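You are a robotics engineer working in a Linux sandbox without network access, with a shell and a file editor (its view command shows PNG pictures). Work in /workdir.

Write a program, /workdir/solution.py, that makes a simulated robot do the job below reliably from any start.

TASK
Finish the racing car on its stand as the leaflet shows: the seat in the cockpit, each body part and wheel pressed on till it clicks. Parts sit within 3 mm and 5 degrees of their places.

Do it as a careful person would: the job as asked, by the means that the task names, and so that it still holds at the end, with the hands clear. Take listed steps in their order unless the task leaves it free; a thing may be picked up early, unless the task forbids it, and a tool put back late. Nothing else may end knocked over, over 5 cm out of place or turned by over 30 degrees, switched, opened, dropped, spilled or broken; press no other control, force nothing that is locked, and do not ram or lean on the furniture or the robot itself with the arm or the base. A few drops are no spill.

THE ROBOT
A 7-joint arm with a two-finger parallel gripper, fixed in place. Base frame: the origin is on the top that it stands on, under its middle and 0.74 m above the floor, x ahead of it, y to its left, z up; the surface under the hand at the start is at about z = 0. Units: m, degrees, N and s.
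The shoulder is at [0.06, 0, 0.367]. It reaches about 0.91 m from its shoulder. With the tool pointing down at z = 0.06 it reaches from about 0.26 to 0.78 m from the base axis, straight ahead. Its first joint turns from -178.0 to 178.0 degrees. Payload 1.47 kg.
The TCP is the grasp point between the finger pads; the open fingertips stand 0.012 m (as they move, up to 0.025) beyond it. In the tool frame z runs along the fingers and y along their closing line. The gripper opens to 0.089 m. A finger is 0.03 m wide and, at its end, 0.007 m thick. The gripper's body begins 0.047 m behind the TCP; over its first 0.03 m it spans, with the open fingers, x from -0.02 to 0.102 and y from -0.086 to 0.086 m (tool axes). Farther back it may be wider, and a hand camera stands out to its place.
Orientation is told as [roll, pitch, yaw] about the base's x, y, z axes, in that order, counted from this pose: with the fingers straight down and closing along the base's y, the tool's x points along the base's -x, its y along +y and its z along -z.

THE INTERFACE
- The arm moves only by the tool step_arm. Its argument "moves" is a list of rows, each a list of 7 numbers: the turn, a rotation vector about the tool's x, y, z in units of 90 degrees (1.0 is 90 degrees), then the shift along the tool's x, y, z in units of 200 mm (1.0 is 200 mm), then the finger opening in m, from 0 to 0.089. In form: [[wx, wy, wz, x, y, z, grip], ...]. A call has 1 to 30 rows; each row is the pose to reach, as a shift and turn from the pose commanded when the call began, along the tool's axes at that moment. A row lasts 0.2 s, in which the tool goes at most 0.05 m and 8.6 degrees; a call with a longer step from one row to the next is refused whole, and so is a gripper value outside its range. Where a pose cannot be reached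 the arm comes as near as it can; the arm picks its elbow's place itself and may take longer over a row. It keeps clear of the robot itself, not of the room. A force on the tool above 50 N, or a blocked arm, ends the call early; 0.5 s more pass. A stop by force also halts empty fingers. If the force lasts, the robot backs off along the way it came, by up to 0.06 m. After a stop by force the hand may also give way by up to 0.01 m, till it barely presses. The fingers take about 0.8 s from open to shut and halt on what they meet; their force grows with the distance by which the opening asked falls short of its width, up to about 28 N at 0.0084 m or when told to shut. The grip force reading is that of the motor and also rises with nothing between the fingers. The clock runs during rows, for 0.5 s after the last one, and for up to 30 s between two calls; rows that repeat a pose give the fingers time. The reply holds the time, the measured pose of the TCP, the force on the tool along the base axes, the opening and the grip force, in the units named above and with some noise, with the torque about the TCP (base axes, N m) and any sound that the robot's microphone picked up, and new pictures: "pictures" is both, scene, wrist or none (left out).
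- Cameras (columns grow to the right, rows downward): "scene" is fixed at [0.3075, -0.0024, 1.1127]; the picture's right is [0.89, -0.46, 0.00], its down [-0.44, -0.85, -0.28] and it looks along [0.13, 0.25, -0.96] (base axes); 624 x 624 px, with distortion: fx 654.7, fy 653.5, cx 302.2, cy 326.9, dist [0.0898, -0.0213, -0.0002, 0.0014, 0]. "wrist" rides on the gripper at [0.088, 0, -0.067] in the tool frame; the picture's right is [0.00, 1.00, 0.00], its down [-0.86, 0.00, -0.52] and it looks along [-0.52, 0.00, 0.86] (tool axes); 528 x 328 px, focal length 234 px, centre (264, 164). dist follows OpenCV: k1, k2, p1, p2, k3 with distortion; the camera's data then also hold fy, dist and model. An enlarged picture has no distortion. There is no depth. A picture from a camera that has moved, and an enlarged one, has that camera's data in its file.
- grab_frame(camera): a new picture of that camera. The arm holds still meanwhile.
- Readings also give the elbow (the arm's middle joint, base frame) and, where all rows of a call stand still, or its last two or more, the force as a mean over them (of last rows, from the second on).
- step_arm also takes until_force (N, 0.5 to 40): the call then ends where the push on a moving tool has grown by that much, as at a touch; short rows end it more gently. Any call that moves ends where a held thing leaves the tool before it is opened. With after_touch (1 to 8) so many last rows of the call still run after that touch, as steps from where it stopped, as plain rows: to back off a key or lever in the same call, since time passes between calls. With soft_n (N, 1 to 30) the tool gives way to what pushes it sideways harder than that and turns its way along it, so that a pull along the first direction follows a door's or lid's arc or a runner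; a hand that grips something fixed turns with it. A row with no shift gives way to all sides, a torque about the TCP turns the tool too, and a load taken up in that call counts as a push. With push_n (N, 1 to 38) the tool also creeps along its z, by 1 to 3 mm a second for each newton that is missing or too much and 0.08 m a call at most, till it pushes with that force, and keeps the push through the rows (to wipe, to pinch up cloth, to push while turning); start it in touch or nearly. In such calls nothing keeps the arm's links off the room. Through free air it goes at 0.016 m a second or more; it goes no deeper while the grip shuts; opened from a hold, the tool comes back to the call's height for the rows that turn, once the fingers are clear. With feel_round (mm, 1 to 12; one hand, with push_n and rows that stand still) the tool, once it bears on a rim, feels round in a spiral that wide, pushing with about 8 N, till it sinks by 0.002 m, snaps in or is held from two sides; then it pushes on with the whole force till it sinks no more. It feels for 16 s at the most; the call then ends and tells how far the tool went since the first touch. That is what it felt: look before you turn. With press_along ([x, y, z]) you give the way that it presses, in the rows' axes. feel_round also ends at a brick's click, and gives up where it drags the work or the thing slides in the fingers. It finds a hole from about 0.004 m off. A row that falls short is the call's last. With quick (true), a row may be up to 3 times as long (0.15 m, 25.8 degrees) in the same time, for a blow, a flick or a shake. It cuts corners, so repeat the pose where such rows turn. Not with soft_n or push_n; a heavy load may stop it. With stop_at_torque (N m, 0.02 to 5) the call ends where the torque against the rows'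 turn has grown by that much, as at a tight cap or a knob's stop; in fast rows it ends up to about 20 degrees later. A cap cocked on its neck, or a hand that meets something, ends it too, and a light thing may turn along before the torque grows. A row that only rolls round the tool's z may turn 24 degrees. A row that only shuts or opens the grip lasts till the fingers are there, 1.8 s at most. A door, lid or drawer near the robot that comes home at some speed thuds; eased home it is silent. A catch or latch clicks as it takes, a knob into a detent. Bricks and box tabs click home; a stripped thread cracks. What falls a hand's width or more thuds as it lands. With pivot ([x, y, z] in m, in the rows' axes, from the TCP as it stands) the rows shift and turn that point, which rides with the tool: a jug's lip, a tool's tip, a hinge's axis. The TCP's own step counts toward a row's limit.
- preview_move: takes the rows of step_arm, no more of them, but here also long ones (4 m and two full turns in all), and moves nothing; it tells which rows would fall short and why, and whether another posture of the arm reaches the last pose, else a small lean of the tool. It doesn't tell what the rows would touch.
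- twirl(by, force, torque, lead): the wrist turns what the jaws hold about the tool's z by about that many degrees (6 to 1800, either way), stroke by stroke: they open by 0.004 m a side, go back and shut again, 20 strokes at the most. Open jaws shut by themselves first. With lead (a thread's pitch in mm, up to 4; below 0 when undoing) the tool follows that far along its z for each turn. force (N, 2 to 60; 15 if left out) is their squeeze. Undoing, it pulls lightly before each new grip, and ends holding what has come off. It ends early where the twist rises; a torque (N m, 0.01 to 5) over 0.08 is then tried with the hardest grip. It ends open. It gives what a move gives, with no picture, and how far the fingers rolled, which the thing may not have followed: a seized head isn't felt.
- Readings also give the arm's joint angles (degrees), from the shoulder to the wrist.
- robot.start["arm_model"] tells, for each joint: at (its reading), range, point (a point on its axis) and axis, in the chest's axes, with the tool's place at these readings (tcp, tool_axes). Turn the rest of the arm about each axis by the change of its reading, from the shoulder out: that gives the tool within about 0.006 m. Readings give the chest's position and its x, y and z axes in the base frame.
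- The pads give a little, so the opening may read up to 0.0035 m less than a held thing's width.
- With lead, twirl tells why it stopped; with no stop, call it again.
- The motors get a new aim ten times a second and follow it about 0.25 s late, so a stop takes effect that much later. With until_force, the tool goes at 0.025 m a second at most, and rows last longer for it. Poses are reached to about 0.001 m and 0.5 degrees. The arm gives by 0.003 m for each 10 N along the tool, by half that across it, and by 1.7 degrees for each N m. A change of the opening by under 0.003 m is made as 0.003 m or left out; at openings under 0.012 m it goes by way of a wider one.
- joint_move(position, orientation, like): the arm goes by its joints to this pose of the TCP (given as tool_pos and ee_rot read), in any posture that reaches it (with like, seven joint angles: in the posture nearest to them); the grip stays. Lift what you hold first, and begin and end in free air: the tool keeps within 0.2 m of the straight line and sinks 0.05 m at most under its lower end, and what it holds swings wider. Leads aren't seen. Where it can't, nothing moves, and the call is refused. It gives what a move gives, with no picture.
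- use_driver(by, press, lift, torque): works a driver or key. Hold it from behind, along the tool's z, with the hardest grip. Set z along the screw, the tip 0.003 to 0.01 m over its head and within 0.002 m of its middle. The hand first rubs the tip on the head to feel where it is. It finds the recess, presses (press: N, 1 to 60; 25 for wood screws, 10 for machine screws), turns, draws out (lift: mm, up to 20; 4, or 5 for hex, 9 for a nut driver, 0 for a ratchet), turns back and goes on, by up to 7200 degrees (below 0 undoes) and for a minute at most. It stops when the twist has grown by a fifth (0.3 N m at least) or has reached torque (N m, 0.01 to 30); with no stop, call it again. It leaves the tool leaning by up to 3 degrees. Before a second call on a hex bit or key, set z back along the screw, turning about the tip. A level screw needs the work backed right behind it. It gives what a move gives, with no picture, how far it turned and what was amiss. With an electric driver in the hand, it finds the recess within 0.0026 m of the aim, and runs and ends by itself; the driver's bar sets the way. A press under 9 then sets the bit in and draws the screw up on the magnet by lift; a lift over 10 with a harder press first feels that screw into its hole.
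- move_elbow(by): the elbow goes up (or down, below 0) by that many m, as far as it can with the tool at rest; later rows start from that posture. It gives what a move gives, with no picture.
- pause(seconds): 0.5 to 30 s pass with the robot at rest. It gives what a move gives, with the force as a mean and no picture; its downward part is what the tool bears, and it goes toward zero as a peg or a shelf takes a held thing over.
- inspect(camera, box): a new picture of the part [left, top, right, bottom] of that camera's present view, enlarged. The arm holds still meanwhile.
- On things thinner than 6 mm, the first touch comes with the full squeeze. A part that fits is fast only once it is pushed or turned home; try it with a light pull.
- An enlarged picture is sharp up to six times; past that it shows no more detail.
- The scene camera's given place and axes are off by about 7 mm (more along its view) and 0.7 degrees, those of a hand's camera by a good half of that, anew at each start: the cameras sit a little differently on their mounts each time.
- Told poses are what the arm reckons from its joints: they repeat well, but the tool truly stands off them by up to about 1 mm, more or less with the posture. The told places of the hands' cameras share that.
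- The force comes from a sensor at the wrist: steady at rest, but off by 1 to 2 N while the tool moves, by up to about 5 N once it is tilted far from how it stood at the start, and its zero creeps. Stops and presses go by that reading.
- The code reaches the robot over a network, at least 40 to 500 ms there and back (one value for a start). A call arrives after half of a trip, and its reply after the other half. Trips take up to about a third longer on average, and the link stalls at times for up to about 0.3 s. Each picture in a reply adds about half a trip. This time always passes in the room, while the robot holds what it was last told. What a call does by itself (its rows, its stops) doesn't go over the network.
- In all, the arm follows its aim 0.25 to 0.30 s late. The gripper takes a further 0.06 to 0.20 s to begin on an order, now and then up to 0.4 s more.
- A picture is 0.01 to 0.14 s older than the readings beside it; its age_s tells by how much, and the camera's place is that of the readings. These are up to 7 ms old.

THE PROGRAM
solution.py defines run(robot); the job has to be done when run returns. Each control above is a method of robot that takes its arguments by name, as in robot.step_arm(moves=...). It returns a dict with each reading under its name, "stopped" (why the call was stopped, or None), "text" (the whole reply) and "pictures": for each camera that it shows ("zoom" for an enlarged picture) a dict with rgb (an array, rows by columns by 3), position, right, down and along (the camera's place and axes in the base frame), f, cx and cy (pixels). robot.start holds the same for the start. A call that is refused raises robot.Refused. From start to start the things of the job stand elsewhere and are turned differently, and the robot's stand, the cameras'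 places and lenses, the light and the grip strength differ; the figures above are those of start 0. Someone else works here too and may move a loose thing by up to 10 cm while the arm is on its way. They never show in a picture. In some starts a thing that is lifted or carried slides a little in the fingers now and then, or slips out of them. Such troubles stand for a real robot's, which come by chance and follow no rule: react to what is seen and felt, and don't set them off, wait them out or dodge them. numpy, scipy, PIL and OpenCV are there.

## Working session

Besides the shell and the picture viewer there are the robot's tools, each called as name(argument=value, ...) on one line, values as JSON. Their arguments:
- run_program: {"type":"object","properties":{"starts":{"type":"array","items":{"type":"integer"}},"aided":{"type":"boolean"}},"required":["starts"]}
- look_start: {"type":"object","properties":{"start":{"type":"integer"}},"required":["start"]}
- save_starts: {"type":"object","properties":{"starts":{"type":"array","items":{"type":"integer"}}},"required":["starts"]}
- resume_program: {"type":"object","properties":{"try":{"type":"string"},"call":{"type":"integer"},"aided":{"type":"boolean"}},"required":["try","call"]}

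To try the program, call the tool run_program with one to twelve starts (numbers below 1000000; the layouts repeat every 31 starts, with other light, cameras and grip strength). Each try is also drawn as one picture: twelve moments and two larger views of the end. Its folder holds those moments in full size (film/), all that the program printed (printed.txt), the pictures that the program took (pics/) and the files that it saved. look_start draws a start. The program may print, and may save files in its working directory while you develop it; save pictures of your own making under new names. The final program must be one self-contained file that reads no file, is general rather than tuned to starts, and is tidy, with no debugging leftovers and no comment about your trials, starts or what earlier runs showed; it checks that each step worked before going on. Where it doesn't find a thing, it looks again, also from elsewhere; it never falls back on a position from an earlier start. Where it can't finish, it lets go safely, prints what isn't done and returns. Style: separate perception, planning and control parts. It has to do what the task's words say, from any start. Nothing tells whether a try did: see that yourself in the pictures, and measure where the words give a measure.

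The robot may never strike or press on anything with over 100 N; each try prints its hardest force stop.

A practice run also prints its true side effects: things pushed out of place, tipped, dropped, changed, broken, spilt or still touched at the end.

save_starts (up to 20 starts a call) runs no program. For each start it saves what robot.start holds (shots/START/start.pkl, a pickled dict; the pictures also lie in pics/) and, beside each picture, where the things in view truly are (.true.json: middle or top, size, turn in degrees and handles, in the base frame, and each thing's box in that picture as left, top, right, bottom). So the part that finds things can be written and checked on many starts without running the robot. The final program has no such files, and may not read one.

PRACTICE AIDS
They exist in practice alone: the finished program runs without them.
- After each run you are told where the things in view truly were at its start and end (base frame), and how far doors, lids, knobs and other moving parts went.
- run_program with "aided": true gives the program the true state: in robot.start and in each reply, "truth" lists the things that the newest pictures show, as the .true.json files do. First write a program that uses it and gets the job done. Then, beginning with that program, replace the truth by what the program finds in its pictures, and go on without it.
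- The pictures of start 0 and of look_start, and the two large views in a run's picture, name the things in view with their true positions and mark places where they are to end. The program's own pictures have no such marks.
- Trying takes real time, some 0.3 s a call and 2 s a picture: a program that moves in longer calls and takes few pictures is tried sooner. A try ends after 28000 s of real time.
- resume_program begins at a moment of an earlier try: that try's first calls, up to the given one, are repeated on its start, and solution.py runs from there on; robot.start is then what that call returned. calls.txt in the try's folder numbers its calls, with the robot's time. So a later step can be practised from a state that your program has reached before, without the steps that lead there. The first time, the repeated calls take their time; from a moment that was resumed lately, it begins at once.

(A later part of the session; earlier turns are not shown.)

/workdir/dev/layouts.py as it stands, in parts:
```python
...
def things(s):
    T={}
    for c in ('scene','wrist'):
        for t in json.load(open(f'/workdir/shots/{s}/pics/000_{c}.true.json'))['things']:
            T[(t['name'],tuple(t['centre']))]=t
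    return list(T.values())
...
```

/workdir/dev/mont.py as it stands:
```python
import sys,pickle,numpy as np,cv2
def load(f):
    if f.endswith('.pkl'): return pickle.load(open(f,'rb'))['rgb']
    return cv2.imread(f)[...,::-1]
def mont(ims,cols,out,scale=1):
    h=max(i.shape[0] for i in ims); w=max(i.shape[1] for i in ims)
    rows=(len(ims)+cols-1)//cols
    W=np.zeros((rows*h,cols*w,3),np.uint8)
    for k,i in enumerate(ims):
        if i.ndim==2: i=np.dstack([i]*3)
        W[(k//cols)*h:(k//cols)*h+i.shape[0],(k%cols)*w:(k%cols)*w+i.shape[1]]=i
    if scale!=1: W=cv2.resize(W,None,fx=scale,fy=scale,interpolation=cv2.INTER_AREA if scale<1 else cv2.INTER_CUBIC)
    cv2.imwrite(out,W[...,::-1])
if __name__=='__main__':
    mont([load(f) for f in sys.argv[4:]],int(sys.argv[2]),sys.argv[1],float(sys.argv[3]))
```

View /workdir/start0/pics/000_scene.png

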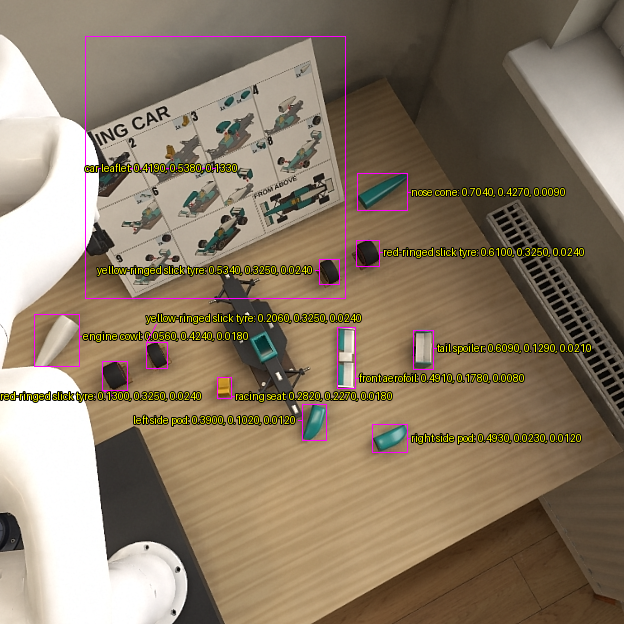

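View /workdir/start0/pics/000_wrist.png

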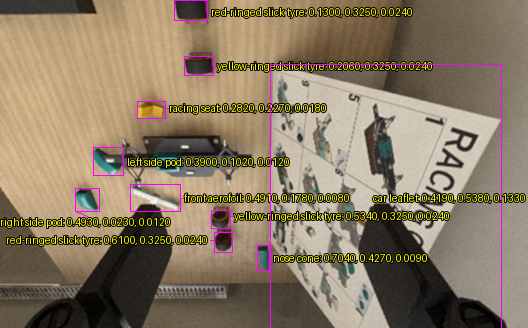

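```bash
cd /workdir && ls runs/004_start25 runs/004_start25/pics runs/008_start25 | head -120; python3 dev/mont.py v/a.png 2 1.6 runs/004_start25/leaf*.pkl; cat runs/009_start25/printed.txt | head -50; tail -c 3000 solution.py
```

```text
runs/004_start25:
calls.txt
chassis_s.pkl
film
film.png
leaf.pkl
leaf0.pkl
leaf1.pkl
leaf2.pkl
leaf3.pkl
pics
printed.txt
solution.py
w0.pkl
w1.pkl
w2.pkl
z0.pkl
z1.pkl
z2.pkl

runs/004_start25/pics:
000_scene.json
000_scene.png
000_wrist.json
000_wrist.png
001_zoom.json
001_zoom.png
002_zoom.json
002_zoom.png
003_zoom.json
003_zoom.png
004_zoom.json
004_zoom.png
005_zoom.json
005_zoom.png
006_zoom.json
006_zoom.png
008_wrist.json
008_wrist.png
010_zoom.json
010_zoom.png
012_wrist.json
012_wrist.png
013_zoom.json
013_zoom.png
016_wrist.json
016_wrist.png
017_zoom.json
017_zoom.png

runs/008_start25:
calls.txt
engine_cowl_h.pkl
engine_cowl_w.pkl
film
film.png
front_aerofoil_h.pkl
front_aerofoil_w.pkl
nose_cone_h.pkl
nose_cone_w.pkl
pics
printed.txt
racing_seat_h.pkl
racing_seat_w.pkl
right_side_pod_h.pkl
right_side_pod_s.pkl
right_side_pod_w.pkl
solution.py
tail_spoiler_h.pkl
tail_spoiler_w.pkl
swing 3.0 [0.4 0.4 0.4] [-0.04  0.14  0.2 ] [ 19.9   0.2  -4.5 148.7   0.   30.9 -44.4]
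pause 4.3 [0.2 0.4 0. ] [-0.04  0.14  0.1 ] [ 20.    0.2  -4.5 148.7   0.   30.9 -44.5]
pause 5.6 [0.2 0.4 0. ] [-0.04  0.14  0.1 ] [ 20.    0.2  -4.5 148.7   0.   30.9 -44.5]
pause 7.0 [0.2 0.4 0.1] [-0.04  0.14  0.1 ] [ 20.    0.2  -4.5 148.7   0.   30.9 -44.5]
pause 8.3 [0.2 0.4 0. ] [-0.04  0.14  0.1 ] [ 20.    0.2  -4.5 148.7   0.   30.9 -44.5]
pause 9.6 [0.2 0.4 0.1] [-0.04  0.14  0.1 ] [ 20.    0.2  -4.5 148.7   0.   30.9 -44.5]
pause 11.0 [0.3 0.4 0.1] [-0.04  0.14  0.1 ] [ 20.    0.2  -4.5 148.7   0.   30.9 -44.5]
pause 12.3 [0.2 0.4 0. ] [-0.04  0.14  0.1 ] [ 20.    0.2  -4.5 148.7   0.   30.9 -44.5]
pause 13.6 [0.2 0.4 0. ] [-0.04  0.14  0.1 ] [ 20.    0.2  -4.5 148.7   0.   30.9 -44.5]
still 14.7 [0.2 0.4 0. ] [-0.04  0.14  0.1 ] [ 20.    0.2  -4.5 148.7   0.   30.9 -44.5]
still 15.7 [0.2 0.4 0. ] [-0.04  0.14  0.1 ] [ 20.    0.2  -4.5 148.7   0.   30.9 -44.5]
still 16.7 [0.2 0.4 0.1] [-0.04  0.14  0.1 ] [ 20.    0.2  -4.5 148.7   0.   30.9 -44.5]
still 17.8 [0.2 0.4 0. ] [-0.04  0.14  0.1 ] [ 20.    0.2  -4.5 148.7   0.   30.9 -44.5]
[0, 0, 0.02] 18.9 [0.  0.3 0. ] [-0.04  0.14  0.  ] [ 19.9   3.8  -4.3 149.    0.6  27.  -44.9]
   pause 20.2 [ 0.3  0.5 -0.1] [-0.04  0.14  0.1 ] [ 19.9   3.7  -4.4 149.1   0.6  27.  -44.9]
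[0, 0, 0.02] 21.2 [ 0.  -0.4  0.1] [-0.04  0.14  0.1 ] [ 19.8   7.6  -4.  149.2   1.3  23.1 -45.3]
   pause 22.6 [ 0.3 -0.2  0. ] [-0.04  0.14  0.1 ] [ 19.9   7.5  -4.  149.3   1.3  23.1 -45.3]
[0, 0, 0.005] 23.6 [ 0.1 -0.3 -0.3] [-0.04  0.14  0.1 ] [ 19.8   8.5  -3.9 149.2   1.5  22.2 -45.4]
   pause 25.0 [ 0.3 -0.3 -0.2] [-0.04  0.14  0.1 ] [ 19.8   8.5  -3.9 149.3   1.5  22.1 -45.4]
[0, 0, 0.005] 26.0 [-0.1 -0.5 -0.3] [0.01 0.22 0.1 ] [ 1.550e+01  9.400e+00  1.000e-01  1.492e+02 -2.000e-01  2.120e+01
 -4.420e+01]
   pause 27.4 [ 0.1 -0.2 -0.1] [-0.04  0.14  0.1 ] [ 1.550e+01  9.400e+00  1.000e-01  1.492e+02 -1.000e-01  2.120e+01
 -4.430e+01]
[0.001, 0, 0] 28.4 [ 0.   -0.13  0.  ] [-0.04  0.14  0.1 ] [ 1.55e+01  9.50e+00  1.00e-01  1.49e+02 -1.00e-01  2.13e+01 -4.42e+01]
   pause 29.7 [ 0.   -0.13  0.  ] [-0.04  0.14  0.1 ] [ 1.55e+01  9.50e+00  1.00e-01  1.49e+02 -1.00e-01  2.12e+01 -4.42e+01]
[0.0005, 0, 0] 30.7 [0.25 0.3  0.  ] [-0.04  0.14  0.1 ] [ 1.55e+01  9.50e+00  1.00e-01  1.49e+02 -1.00e-01  2.12e+01 -4.42e+01]
   pause 32.0 [0.25 0.3  0.  ] [-0.04  0.14  0.1 ] [ 1.55e+01  9.50e+00  1.00e-01  1.49e+02 -1.00e-01  2.12e+01 -4.42e+01]
[0, 0.0005, 0] 33.2 [-0.02 -0.45  0.  ] [-0.04  0.14  0.1 ] [ 1.560e+01  9.700e+00  1.000e-01  1.488e+02 -1.000e-01  2.130e+01
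 -4.410e+01]
   pause 34.5 [-0.02 -0.45  0.  ] [-0.04  0.14  0.1 ] [ 1.560e+01  9.700e+00  1.000e-01  1.489e+02 -1.000e-01  2.130e+01
 -4.410e+01]
[0, 0, 0.01] 35.6 [ 0.58  0.15 -0.3 ] [-0.04  0.14  0.1 ] [ 1.550e+01  1.150e+01  1.000e-01  1.488e+02 -2.000e-01  1.950e+01
 -4.420e+01]
   pause 36.9 [ 0.68  0.15 -0.4 ] [-0.04  0.14  0.1 ] [ 1.550e+01  1.150e+01  1.000e-01  1.489e+02 -2.000e-01  1.940e+01
 -4.420e+01]
[0, 0, -0.03] 37.9 [ 0.58 -0.05  0.7 ] [-0.04  0.14  0.  ] [ 1.53e+01  5.80e+00  3.00e-01  1.49e+02 -1.00e-01  2.49e+01 -4.42e+01]
   pause 39.2 [0.18 0.15 0.5 ] [-0.04  0.14  0.1 ] [ 1.530e+01  5.900e+00  3.000e-01  1.489e+02 -1.000e-01  2.500e+01
 -4.430e+01]
[0, 0, 0.03] 40.3 [-0.52 -0.45 -0.5 ] [-0.04  0.14  0.1 ] [ 15.3  11.7   0.3 148.6  -0.3  19.6 -44.1]
   pause 41.6 [-0.02 -0.35 -0.4 ] [-0.04  0.14  0.1 ] [ 15.3  11.6   0.3 148.8  -0.3  19.4 -44.1]
swing 42.8 [-0.02 -0.35 -0.4 ] [-0.04  0.14  0.1 ] [ 15.3  11.6   0.3 148.8  -0.3  19.4 -44.1]
0 -90 [(0, 0.17, "row 3: the arm would meet the robot's body; short "), (15, 0.155, "row 3: the arm would meet the robot's body; short "), (30, 0.133, "row 3: the arm would meet the robot's body; short ")]
0 -180 [(0, 0.14, '3 (row 2: joint 4 at its end (1 is at the shoulder'), (15, 0.118, "row 3: the arm would meet the robot's body; short "), (30, 0.095, "row 3: the arm would meet the robot's body; short ")]
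0 -270 [(0, 0.17, "row 3: the arm would meet the robot's body; short "), (15, 0.155, "row 3: the arm would meet the robot's body; short "), (30, 0.133, "row 3: the arm would meet the robot's body; short ")]
0 -20 [(0, 0.185, "row 3: the arm would meet the robot's body; short "), (15, 0.163, "row 3: the arm would meet the robot's body; short "), (30, 0.133, "row 3: the arm would meet the robot's body; short ")]
25 -90 [(0, 0.177, "row 3: the arm would meet the robot's body; short "), (15, 0.155, "row 3: the arm would meet the robot's body; short "), (30, 0.14, "row 3: the arm would meet the robot's body; short ")]
25 -180 [(0, 0.14, '3 (row 2: joint 4 at its end (1 is at the shoulder'), (15, 0.125, "row 3: the arm would meet the robot's body; short "), (30, 0.118, "row 3: the arm would meet the robot's body; short ")]
25 -270 [(0, 0.177, "row 3: the arm would meet the robot's body; short "), (15, 0.155, "row 3: the arm would meet the robot's body; short "), (30, 0.14, "row 3: the arm would meet the robot's body; short ")]
25 -20 [(0, 0.2, "row 3: the arm would meet the robot's body; short "), (15, 0.155, "row 3: the arm would meet the robot's body; short "), (30, 0.133, "row 3: the arm would meet the robot's body; short ")]
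50 -90 [(0, 0.23, "row 3: the arm would meet the robot's body; short "), (15, 0.208, "row 3: the arm would meet the robot's body; short "), (30, 0.193, "row 3: the arm would meet the robot's body; short ")]
t, R @ s.R0, np.array(P), np.array(A)
    def ik(s, p, R, q0=None):
        if q0 is None:
            az = np.degrees(np.arctan2(p[1], p[0] - 0.06)); yaw = np.degrees(np.arctan2(-R[0,1], R[1,1]))
            q0 = [az, 10, 0, 110, 0, 70, (az - yaw) % 360 - 180]
        q = np.array(q0, float)
        for it in range(60):
            p1, R1, P, A = s.fk(q)
            e = np.r_[p - p1, 0.3 * cv2.Rodrigues(R @ R1.T)[0].ravel()]
            J = np.vstack([np.cross(A, p1 - P).T, 0.3 * A.T])
            Ji = J.T @ np.linalg.inv(J @ J.T + 1e-4 * np.eye(6))
            z = np.zeros(7); z[2] = -np.radians(q[2]) * 0.5 * (it < 40)
            dq = Ji @ e + (np.eye(7) - Ji @ J) @ z
            dq *= min(1, 0.4 / max(1e-9, np.abs(dq).max()))
            q = q + np.degrees(dq); q[6] = (q[6] + 180) % 360 - 180
            q = np.clip(q, s.lim[:, 0], s.lim[:, 1])
        return q, np.linalg.norm(e)
def keep(rep, name):
    for c, pic in rep['pictures'].items(): pickle.dump(dict(pic, tool=A.tool, width=A.opening), open(name+'.pkl','wb'))
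def jgo(T):
    q,e=K.ik(T[:3,3],T[:3,:3])
    if e>0.002: print('no ik',T[:3,3],e); return False
    A.swing(T,q); return True
def err(T):
    d=T@inverse(A.tool); return np.round((T[:3,3]-A.tool[:3,3])*1000,2), np.round(np.degrees(rotation_vector(d)),2)
def grasp_pose(P, at, closing, width, flip):
    return P@shift(np.array(at)*MM+[0,0,fingertip(width*MM-0.002)])@turn(EZ,closing+180*flip)@pose(POINTING_DOWN)
GR={'racing seat':((0,9,23),90,20),'right side pod':((4,0,2),0,57),'left side pod':((-4,0,2),0,57),'engine cowl':((0,-22,10),90,29),'front aerofoil':((0,1.4,4.5),0,22),'nose cone':((0,8,2),90,25),'tail spoiler':((0,0,14),90,56.5)}
def run(robot):
    global A,K
    A=Arm(robot); K=Kin(robot.start)
    G=tool_pose([0.42,0.1,0.16],[0,0,-120]); jgo(G)
    def show(tag): print(tag,A.reply['t'],*err(G),A.joints)
    show('swing')
    for k in range(8): A.read(robot.pause(seconds=0.5)); show('pause')
    for k in range(4): A.still(1); show('still')
    for d in ([0,0,.02],[0,0,.02],[0,0,.005],[0,0,.005],[.001,0,0],[.0005,0,0],[0,.0005,0],[0,0,.01],[0,0,-.03],[0,0,.03]):
        A.step([[0,0,0,*[x/0.2 for x in d],A.grip]]); G=G@shift(d); show(d)
        A.read(robot.pause(seconds=0.5)); show('   pause')
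    jgo(G); show('swing')
    for az in (0,25,50,90):
      for ry in (-90,-180,-270,-20):
        out=[]
        for tilt in (0,15,30):
          best=None
          c,s=math.cos(math.radians(az)),math.sin(math.radians(az))
          mk=lambda r,z: shift(0.06,0,0)@turn(EZ,az)@shift(r,0,z)@turn(EY,tilt)@turn(EZ,ry)@pose(POINTING_DOWN)
          if tilt==0: jgo(mk(0.34,0.16))
          lo,hi=0.08,0.32
          for it in range(5):
            r=(lo+hi)/2; rows=[]
            rep=robot.preview_move(moves=[A.row(mk(0.34,0.1)),A.row(mk(r+0.02,0.08)),A.row(mk(r,0.025))])
            if 'fall short' in rep['text']: lo=r; why=rep['text']
            else: hi=r
          out.append((tilt,round(hi,3),why[25:75]))
        print(az,ry,out)
```

View /workdir/v/a.png

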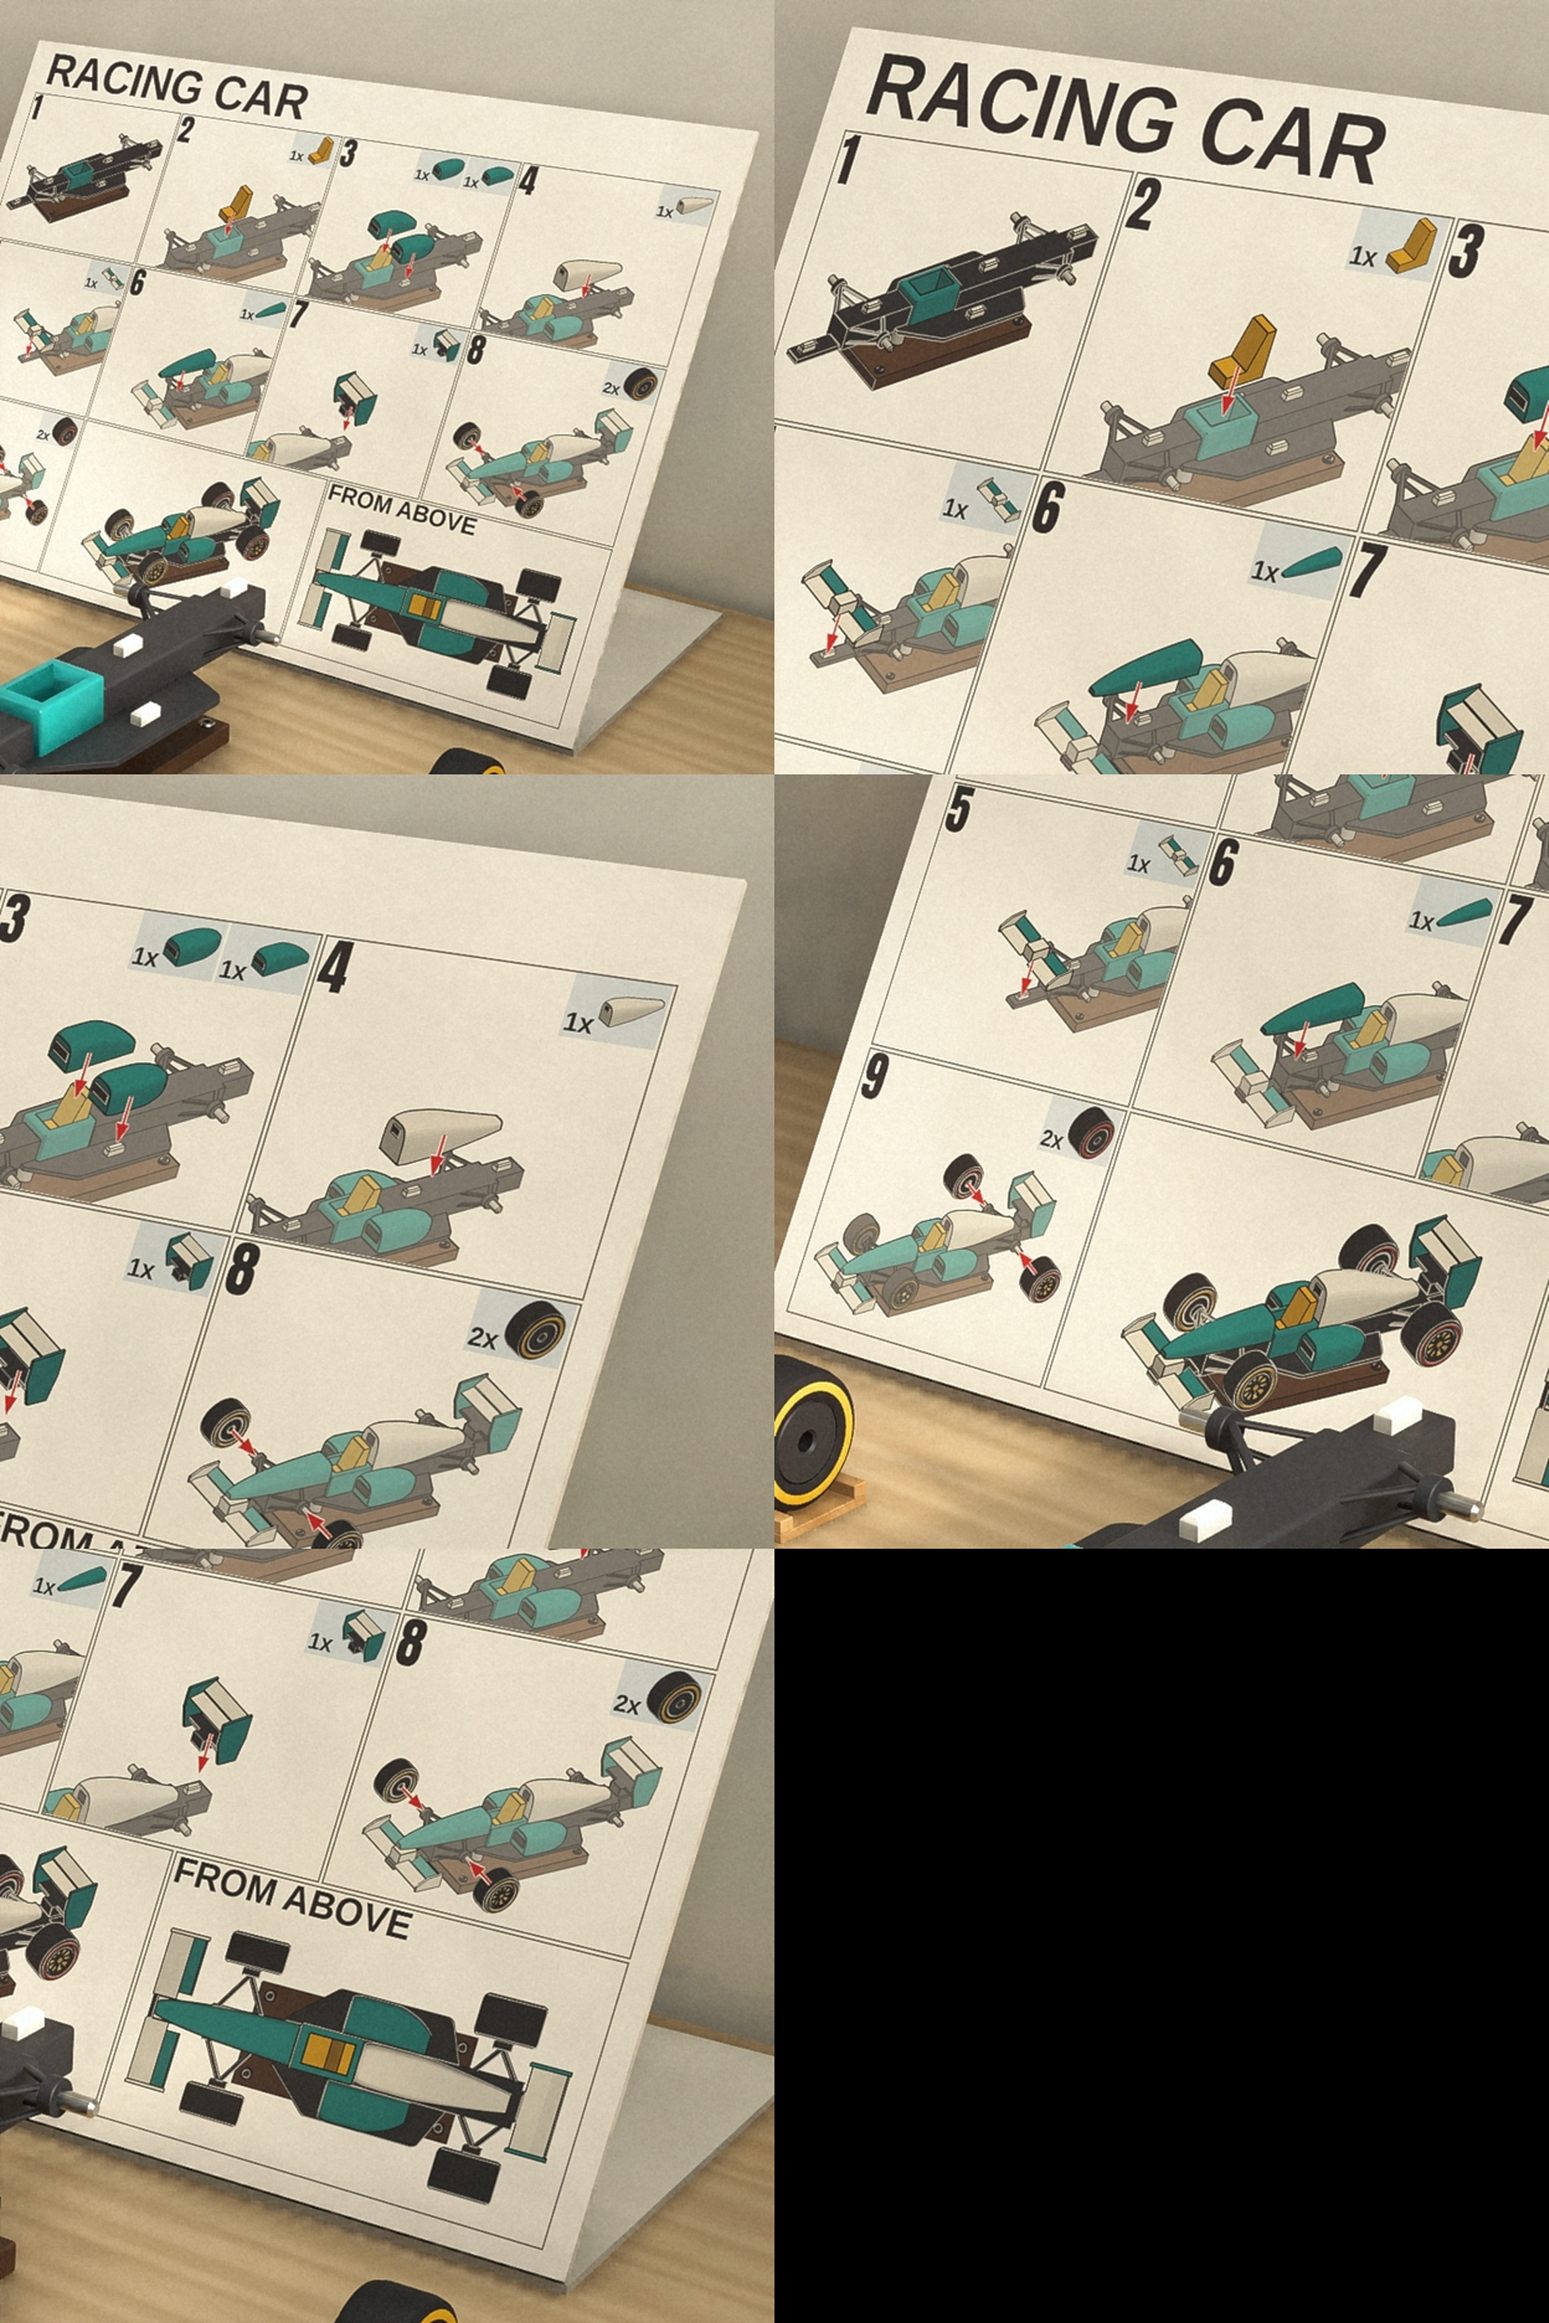

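```bash
cd /workdir/dev && cat > /tmp/a.py <<'E'
from lib import *
p=pickle.load(open('../runs/004_start25/leaf3.pkl','rb')); im=p['rgb']; print(im.shape)
cv2.imwrite('../v/a.png',cv2.resize(im[290:560,80:490],None,fx=4,fy=4,interpolation=cv2.INTER_CUBIC)[...,::-1])
E
PYTHONPATH=. python3 /tmp/a.py
```

```text
Traceback (most recent call last):
  File "/tmp/a.py", line 1, in <module>
    from lib import *
  File "/workdir/dev/lib.py", line 1, in <module>
    import glob,pickle,sys,os,numpy as np,cv2
ModuleNotFoundError: No module named 'cv2'
```

View /workdir/v/a.png

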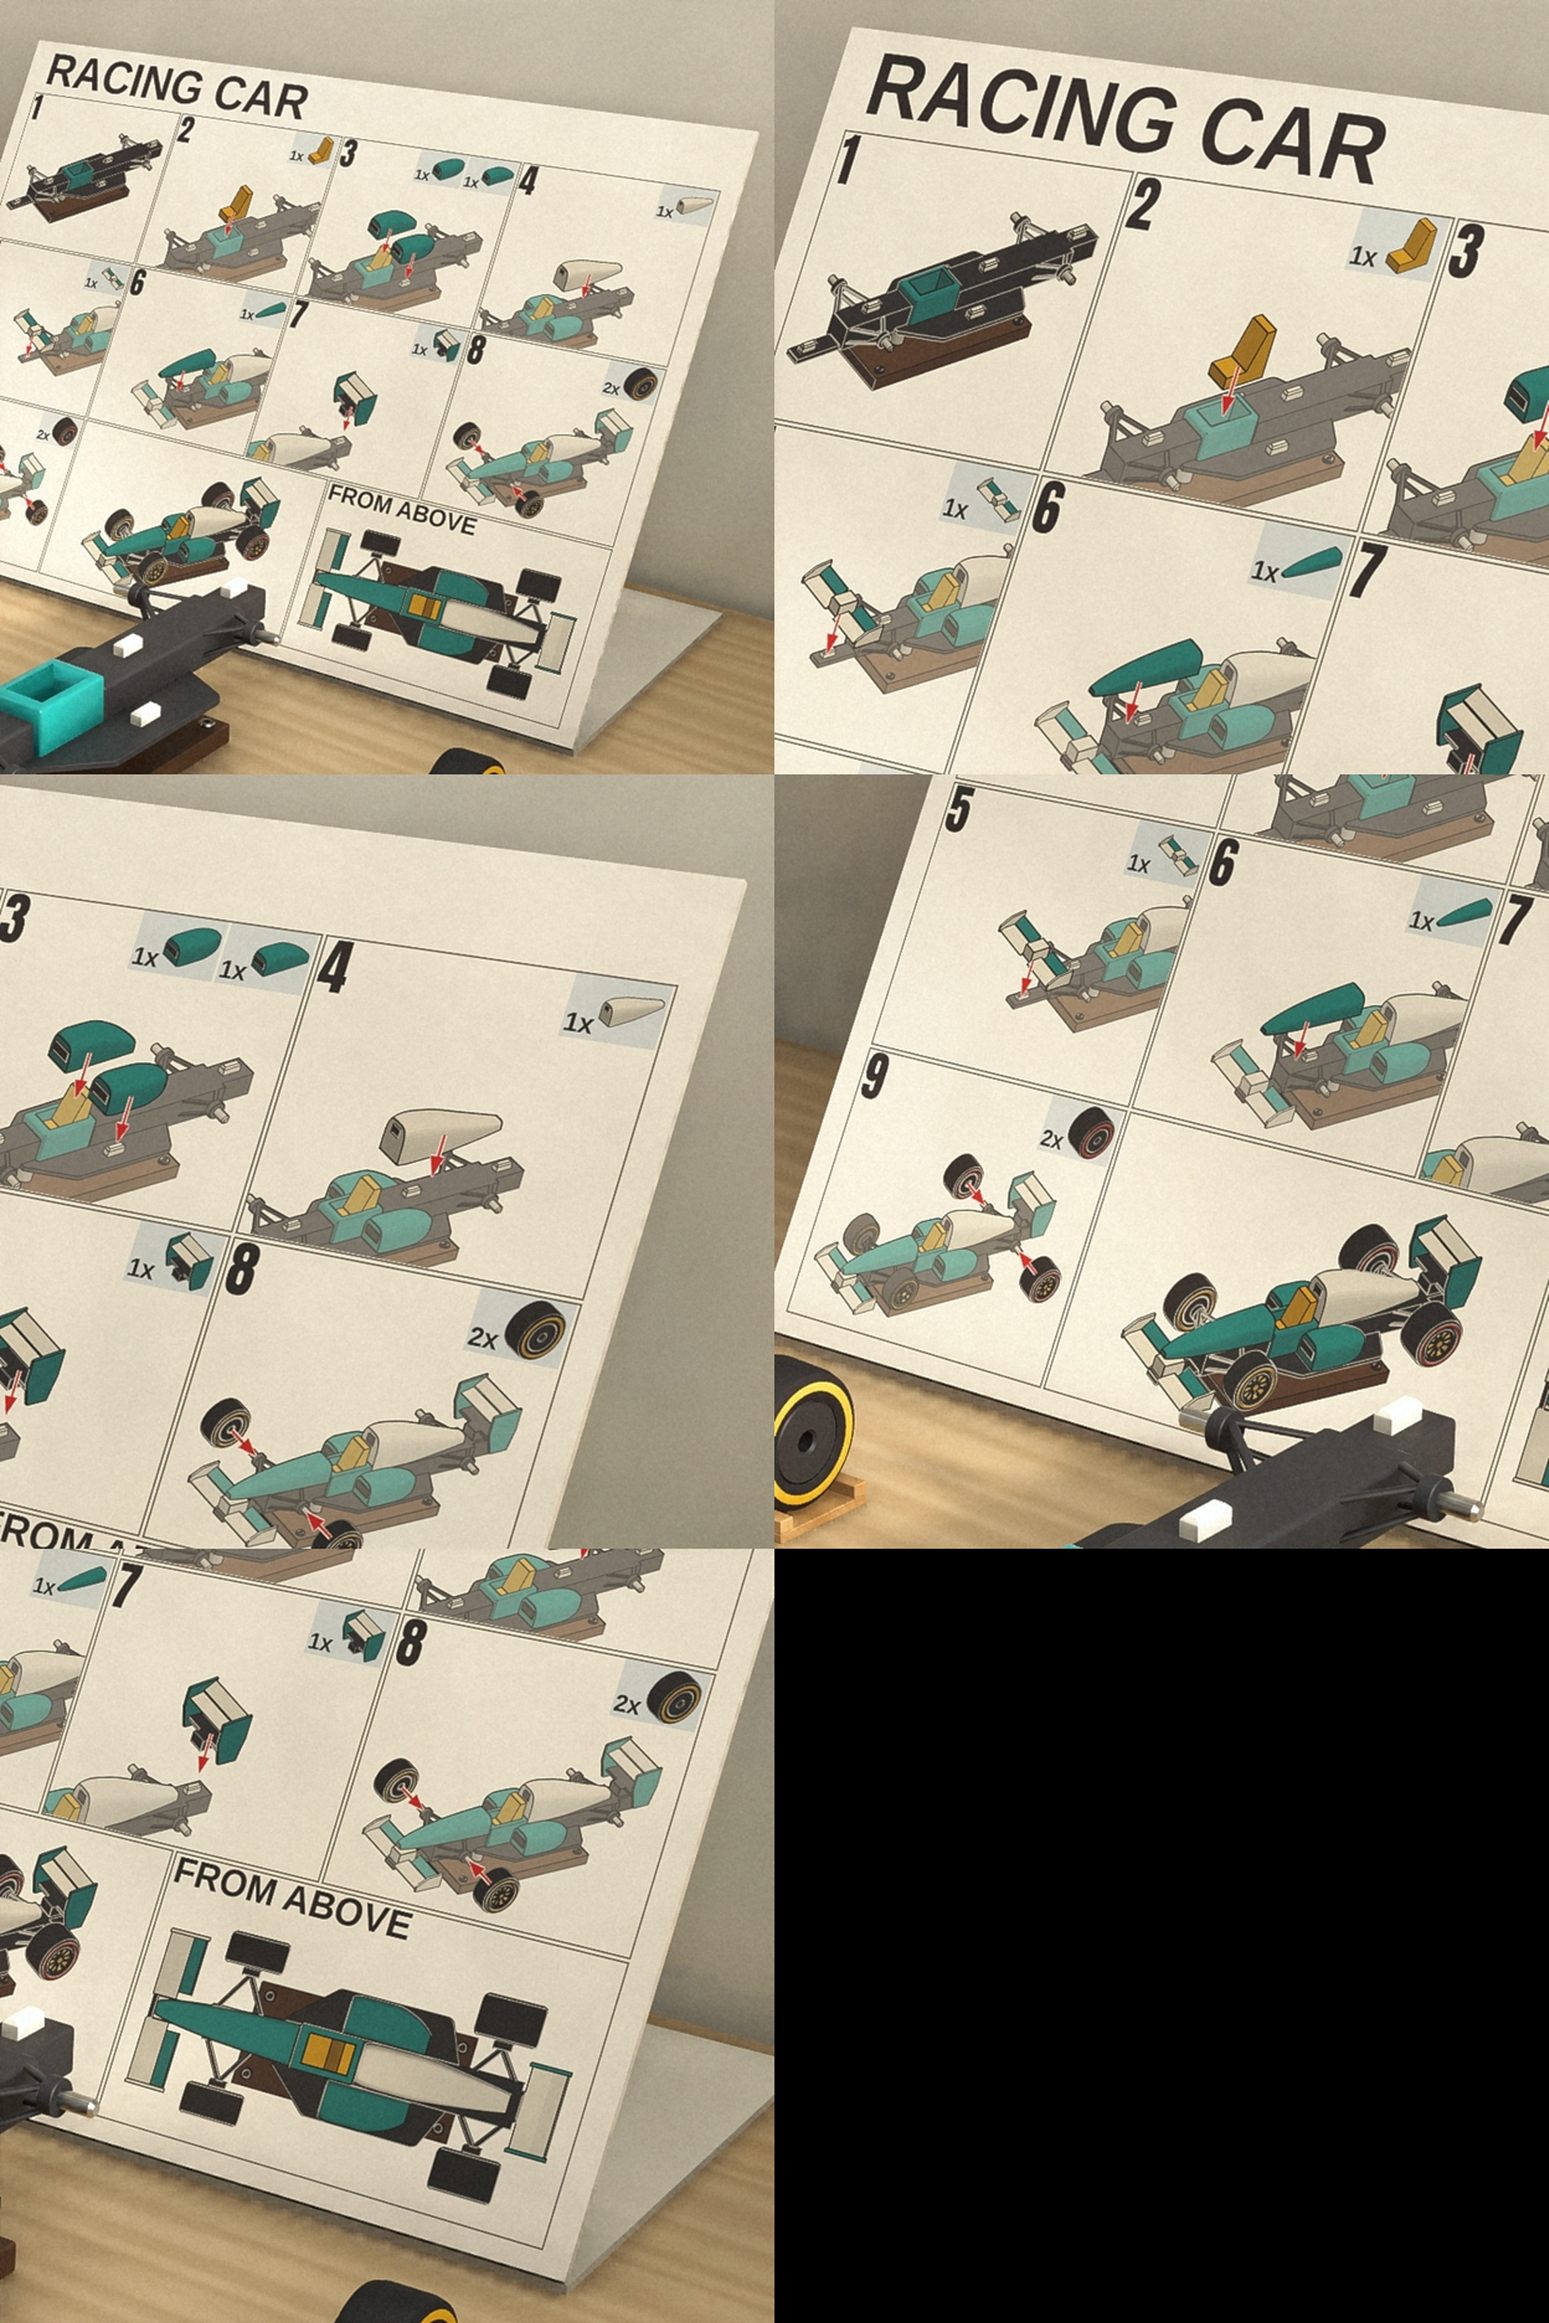

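```bash
cd /workdir/dev && python3 - <<'E'
from lib import *
p=pickle.load(open('../runs/004_start25/leaf3.pkl','rb')); im=p['rgb']; print(im.shape)
cv2.imwrite('../v/a.png',cv2.resize(im[290:550,90:480],None,fx=3,fy=3,interpolation=cv2.INTER_CUBIC)[...,::-1])
E
```

```text
(624, 624, 3)
```

View /workdir/v/a.png

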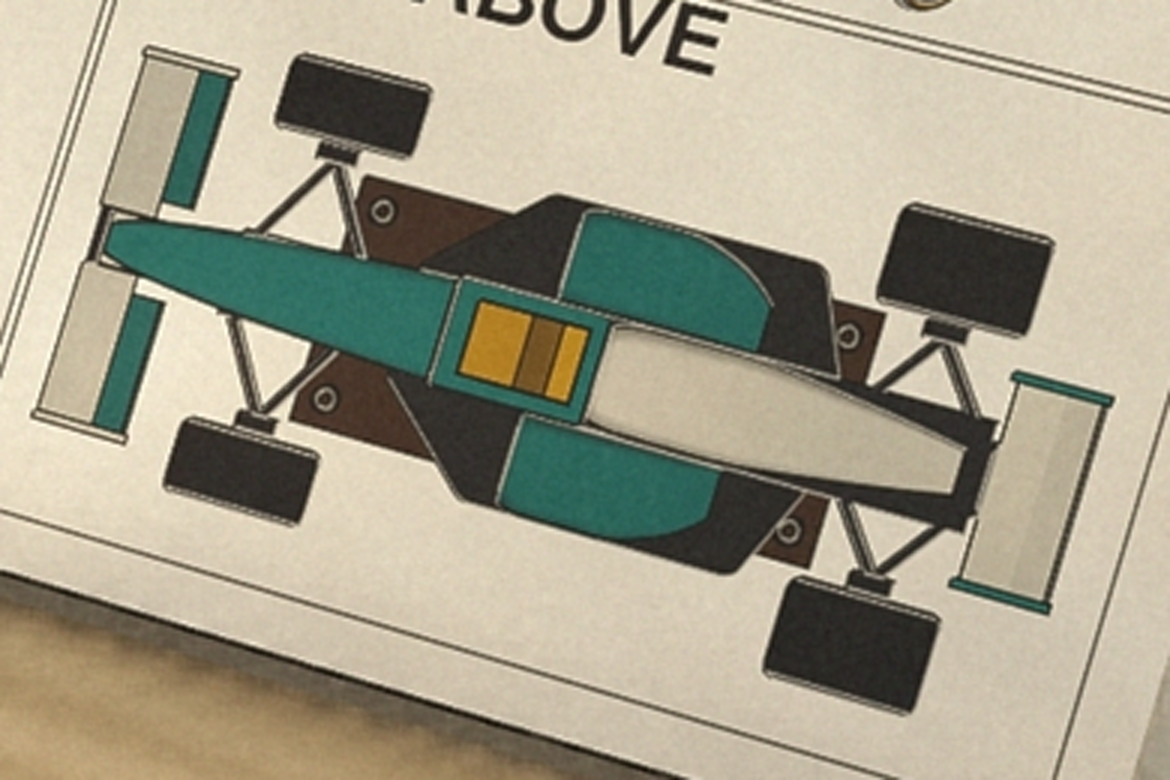

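```bash
cd /workdir/dev && python3 - <<'E'
from lib import *
K=np.array([(33.9,-73.7,365,175),(-33.9,-73.7,289,418),(33.9,76,885,314),(-33.9,76,810,569),(41.9,-20.7,552,195),(-41.9,-20.7,460,500),(41.9,57.2,825,264),(-41.9,57.2,733,575),(37.5,-82.7,337,153),(-37.5,-82.7,256,421),(33.5,93.3,945,331),(-33.5,93.3,869,582)],float)
H,_=cv2.findHomography(K[:,2:],K[:,:2]); f=lambda *p: cv2.perspectiveTransform(np.array(p,float)[None],H)[0]
print((f(*K[:,2:])-K[:,:2]).round(1).T)
for n,P in dict(podfront=[(583,213),(558,299),(524,420),(496,506)],podrear=[(771,308),(759,351),(721,471),(708,515)],cowl=[(612,326),(584,422),(965,450),(951,494)],nose=[(108,225),(102,255),(458,278),(428,382)],foil=[(143,46),(240,71),(31,415),(124,444)],spoil=[(1016,371),(1114,397),(949,588),(1048,614)],fw=[(297,52),(433,86),(412,159),(274,124)],fw2=[(184,415),(320,451),(298,525),(162,488)],rw=[(908,202),(1055,240),(1028,338),(876,299)],rw2=[(792,575),(941,615),(912,715),(762,672)],cock=[(477,301),(588,328),(568,402),(455,373)]).items(): print(n,f(*P).round(1).tolist())
E
```

```text
[[-0.1 -0.  -0.1 -0.5 -0.4 -0.4  0.4  0.5  0.1  0.4  0.1 -0. ]
 [ 0.3 -0.2  0.4  0.6 -0.   0.1 -0.2  0.  -0.3  0.  -0.2 -0.6]]
podfront [[39.0, -10.9], [15.4, -10.7], [-17.5, -10.0], [-41.2, -10.5]]
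podrear [[27.7, 46.4], [16.1, 46.6], [-16.4, 46.1], [-28.3, 46.1]]
cowl [[12.3, 5.9], [-13.8, 6.2], [5.5, 107.1], [-6.2, 106.9]]
nose [[2.7, -141.0], [-5.5, -140.1], [13.8, -39.3], [-14.8, -38.9]]
foil [[52.1, -146.8], [52.2, -117.1], [-52.2, -146.2], [-52.8, -117.4]]
spoil [[28.4, 114.1], [28.5, 140.7], [-29.4, 113.4], [-28.9, 140.1]]
fw [[61.1, -102.7], [61.5, -62.1], [41.2, -61.8], [40.8, -103.0]]
fw2 [[-40.9, -103.2], [-40.1, -62.6], [-60.5, -62.4], [-61.2, -103.1]]
rw [[63.3, 73.7], [63.4, 114.2], [37.3, 114.7], [37.0, 72.9]]
rw2 [[-37.2, 72.5], [-36.5, 113.4], [-62.9, 113.5], [-63.2, 72.2]]
cock [[9.3, -32.3], [10.2, -0.3], [-9.9, 0.3], [-10.5, -32.3]]
```

```bash
cd /workdir/dev && python3 - <<'E'
from lib import *
from layouts import things
for s in range(31):
    st=pickle.load(open(f'../shots/{s}/start.pkl','rb')); T=things(s)
    ty=[t for t in T if 'tyre' in t['name']]; c=np.mean([t['centre'][:2] for t in ty],0)
    P=np.array([t['centre'][:2] for t in T if 'leaf' not in t['name']])-[0.06,0]; az=np.degrees(np.arctan2(P[:,1],P[:,0]))
    print(s,st['tool_pos'],st['ee_rot'],c.round(3),len(ty),len(T),'az',az.min().round(),az.max().round(), st['chest position'])
print(st['arm_model']); print([t for t in T if 'leaf' in t['name']]); print(st.keys())
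E
cat /workdir/runs/008_start25/printed.txt | cut -c1-300 | head -30
```

```text
0 [0.2309, 0.4289, 0.3574] [0.0, 0.0, 0.0] [0.37  0.325] 4 12 az 3.0 91.0 [0.0001, 0.0003, 0.3668]
1 [0.4055, -0.0209, 0.3478] [0.0, -0.1, 0.0] [0.42  0.375] 4 11 az 11.0 84.0 [-0.0001, 0.0001, 0.367]
2 [0.4486, 0.2903, 0.2975] [0.0, 0.0, 0.0] [0.32  0.375] 4 12 az 12.0 96.0 [0.0001, 0.0001, 0.3669]
3 [0.4593, 0.0624, 0.3347] [0.1, -0.1, -0.2] [0.32  0.375] 4 11 az 9.0 87.0 [0.0, -0.0, 0.3671]
4 [0.3824, -0.0215, 0.368] [0.0, 0.0, 0.0] [0.42  0.375] 4 11 az -1.0 72.0 [0.0, -0.0, 0.367]
5 [0.4399, -0.164, 0.31] [0.0, 0.0, 0.0] [0.37  0.275] 4 11 az -9.0 76.0 [0.0, 0.0, 0.367]
6 [0.2942, 0.323, 0.2831] [0.0, 0.0, 0.0] [0.37  0.375] 4 12 az 8.0 79.0 [0.0001, 0.0, 0.3671]
7 [0.3281, 0.3221, 0.3055] [0.0, 0.0, 0.0] [0.37  0.325] 4 12 az 7.0 89.0 [0.0001, -0.0003, 0.367]
8 [0.4398, 0.3034, 0.2975] [0.1, 0.0, -0.2] [0.37  0.375] 4 12 az 6.0 79.0 [0.0, 0.0, 0.3669]
9 [0.2321, 0.3129, 0.3457] [0.0, 0.0, -0.1] [0.42  0.375] 4 12 az 15.0 72.0 [-0.0001, 0.0002, 0.3672]
10 [0.1786, 0.3992, 0.3285] [0.0, 0.0, 0.1] [0.37  0.325] 4 12 az 1.0 78.0 [-0.0001, 0.0, 0.3669]
11 [0.4616, -0.0287, 0.3346] [0.0, 0.1, 0.1] [0.42  0.375] 4 11 az 5.0 85.0 [0.0001, 0.0001, 0.3669]
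12 [0.4624, 0.0146, 0.2981] [-0.1, 0.0, -0.1] [0.37  0.325] 4 11 az 7.0 78.0 [-0.0, -0.0001, 0.3672]
13 [0.4351, 0.1844, 0.3427] [0.1, 0.0, 0.0] [0.491 0.039] 4 12 az -32.0 38.0 [0.0002, -0.0002, 0.367]
14 [0.3953, -0.3222, 0.2895] [0.0, 0.0, 0.1] [ 0.375 -0.32 ] 4 11 az -72.0 -14.0 [0.0001, 0.0001, 0.3671]
15 [0.1582, 0.4868, 0.3395] [0.0, 0.0, 0.0] [0.27  0.325] 4 12 az 9.0 106.0 [-0.0001, 0.0, 0.3669]
16 [0.4593, 0.057, 0.297] [0.0, 0.0, 0.0] [0.42  0.325] 4 11 az 3.0 88.0 [0.0001, 0.0, 0.3671]
17 [0.4472, 0.1187, 0.3225] [0.0, 0.0, 0.0] [0.32  0.325] 4 11 az 4.0 86.0 [0.0, 0.0001, 0.3671]
18 [0.4697, -0.0286, 0.3522] [0.0, 0.0, 0.0] [0.37  0.325] 4 11 az 8.0 78.0 [0.0001, 0.0001, 0.3669]
19 [0.3705, 0.128, 0.2873] [0.1, 0.0, -0.2] [0.42  0.375] 4 10 az 18.0 72.0 [-0.0001, -0.0, 0.367]
20 [0.4079, 0.3445, 0.3432] [0.0, -0.1, 0.0] [0.47  0.375] 4 12 az 14.0 66.0 [-0.0001, 0.0001, 0.3671]
21 [0.4623, -0.0243, 0.312] [0.0, 0.0, 0.1] [0.42  0.375] 4 11 az 12.0 81.0 [-0.0, 0.0, 0.3669]
22 [0.4724, 0.2491, 0.281] [0.0, 0.0, 0.0] [0.32  0.325] 4 12 az 9.0 91.0 [-0.0001, 0.0001, 0.3669]
23 [0.3144, -0.3852, 0.3654] [0.0, 0.0, 0.1] [ 0.275 -0.27 ] 4 12 az -106.0 -8.0 [0.0002, -0.0, 0.3671]
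24 [0.2363, 0.3488, 0.2764] [0.0, 0.0, 0.0] [0.32  0.375] 4 13 az 17.0 120.0 [0.0, -0.0, 0.3669]
25 [0.4615, 0.0278, 0.2781] [-0.1, 0.2, -0.2] [0.42  0.375] 4 11 az 18.0 89.0 [0.0, -0.0002, 0.367]
26 [0.4095, -0.1703, 0.3244] [0.0, 0.0, 0.0] [0.47  0.325] 4 11 az -0.0 62.0 [0.0001, 0.0002, 0.367]
27 [0.3523, 0.3852, 0.3143] [0.0, 0.0, 0.0] [0.37  0.275] 4 12 az -2.0 76.0 [0.0, 0.0001, 0.3669]
28 [0.4955, -0.0333, 0.3186] [0.0, 0.0, 0.0] [ 0.456 -0.067] 4 12 az -58.0 24.0 [0.0001, -0.0001, 0.367]
29 [0.3782, -0.3522, 0.3573] [0.0, 0.0, 0.0] [0.491 0.039] 4 11 az -28.0 38.0 [0.0002, -0.0002, 0.3671]
30 [0.1969, 0.3818, 0.3077] [0.0, 0.0, 0.0] [0.37  0.325] 4 13 az 9.0 119.0 [-0.0, -0.0, 0.367]
{'at': [62.84, -10.98, 7.1, 131.92, 1.58, 58.97, -110.99], 'range': [[-175.0, 175.0], [-116.0, 118.0], [-175.0, 175.0], [-3.0, 181.0], [-175.0, 175.0], [-95.0, 178.0], [-175.0, 175.0]], 'point': [[0.06, 0.0, 0.0], [0.06, 0.0, 0.0], [0.0345, -0.0497, 0.2877], [0.0521, -0.0012, 0.2976], [0.1696, 0.3109, 0.1875], [0.1696, 0.3109, 0.1875], [0.1968, 0.3819, 0.0905]], 'axis': [[0.0, 0.0, 1.0], [-0.8897, 0.4565, 0.0], [-0.0869, -0.1695, 0.9817], [-0.9383, 0.345, -0.0236], [0.3071, 0.8001, -0.5152], [-0.9336, 0.3584, 0.0001], [0.0, 0.0003, -1.0]], 'slides': [False, False, False, False, False, False, False], 'tcp': [0.1968, 0.3819, -0.0593], 'tool_axes': [[-1.0, 0.0001, 0.0], [0.0001, 1.0, 0.0003], [0.0, 0.0003, -1.0]]}
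[{'name': 'car leaflet', 'centre': [0.397, 0.516, 0.133], 'size': [0.42, 0.193, 0.265], 'yaw': -2.0, 'tilt': 0, 'foot_top_z': [0.0, 0.265], 'box': [278, 80, 528, 328]}]
dict_keys(['stopped', 'text', 't', 'tool_pos', 'ee_rot', 'force', 'moment', 'gripper_width', 'finger_force', 'joint angles', 'elbow', 'chest position', 'chest axes', 'pictures', 'arm_model'])
racing seat swing [-0.26 -0.06 -0.1 ] [-0.12  0.08 -0.  ]
   [0.74 0.94 0.5 ] [ 0.02 -0.1  -0.1 ]
   [ 0.04 -1.06 -0.1 ] [ 0.02 -0.1  -0.1 ]
   [-0.46  0.14  0.1 ] [ 0.02 -0.1  -0.1 ]
   [0.54 0.64 0.  ] [ 0.02 -0.1   0.4 ]
  down [-1.06 -0.66 -0.4 ] [-0.02  0.1  -0.1 ]
  down [0.24 0.04 0.3 ] [-0.02  0.1  -0.1 ] [-0.1  0.1  0.3]
  shut [ 0.24 -0.06  0.2 ] [-0.02  0.1  -0.1 ] 0.02 28.0 [0.  0.2 0.3] 15.0
  lifted 0.02 28.1
[ 5.21998570e+01  3.32034905e+01  5.53574438e-04  1.33002204e+02
 -8.81545639e+01  1.07735522e+02  1.65593397e+02] 3.0182194481103634e-16
it found no way there; nothing moved
front aerofoil swing [0.5  0.2  0.09] [-0.1   0.01  0.  ]
   [-0.6   0.   -0.01] [ 0.1  -0.01  0.2 ]
   [-0.4   0.4   0.09] [ 0.   0.  -0.3]
   [ 0.2  -0.6   0.19] [0.  0.  0.2]
   [ 0.2  -0.5   0.19] [0.  0.  0.2]
  down [-0.1   0.7  -0.51] [ 0.1  -0.01 -0.4 ]
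  down [0.6  0.2  0.29] [0.01 0.1  0.2 ] [0.1 0.2 0. ]
  shut [0.5  0.1  0.19] [0.01 0.1  0.2 ] 0.0229 28.0 [0.1 0.2 0.4] 39.1
  lifted 0.0229 27.3
[ 5.21998570e+01  3.32034905e+01  5.53574438e-04  1.33002204e+02
 -8.81545639e+01  1.07735522e+02  1.65593397e+02] 3.0182194481103634e-16
it found no way there; nothing moved
nose cone swing [ 0.17 -0.03  0.04] [0.1  0.03 0.1 ]
   [-0.13 -0.73  0.04] [0.1  0.03 0.1 ]
   [0.07 0.47 0.34] [0.1  0.03 0.1 ]
   [-0.63 -0.53 -0.96] [-0.33 -0.3  -0.4 ]
   [ 0.47  0.27 -0.16] [0.1  0.03 0.1 ]
  down [-0.13 -0.13  0.54] [0.1  0.03 0.1 ]
```

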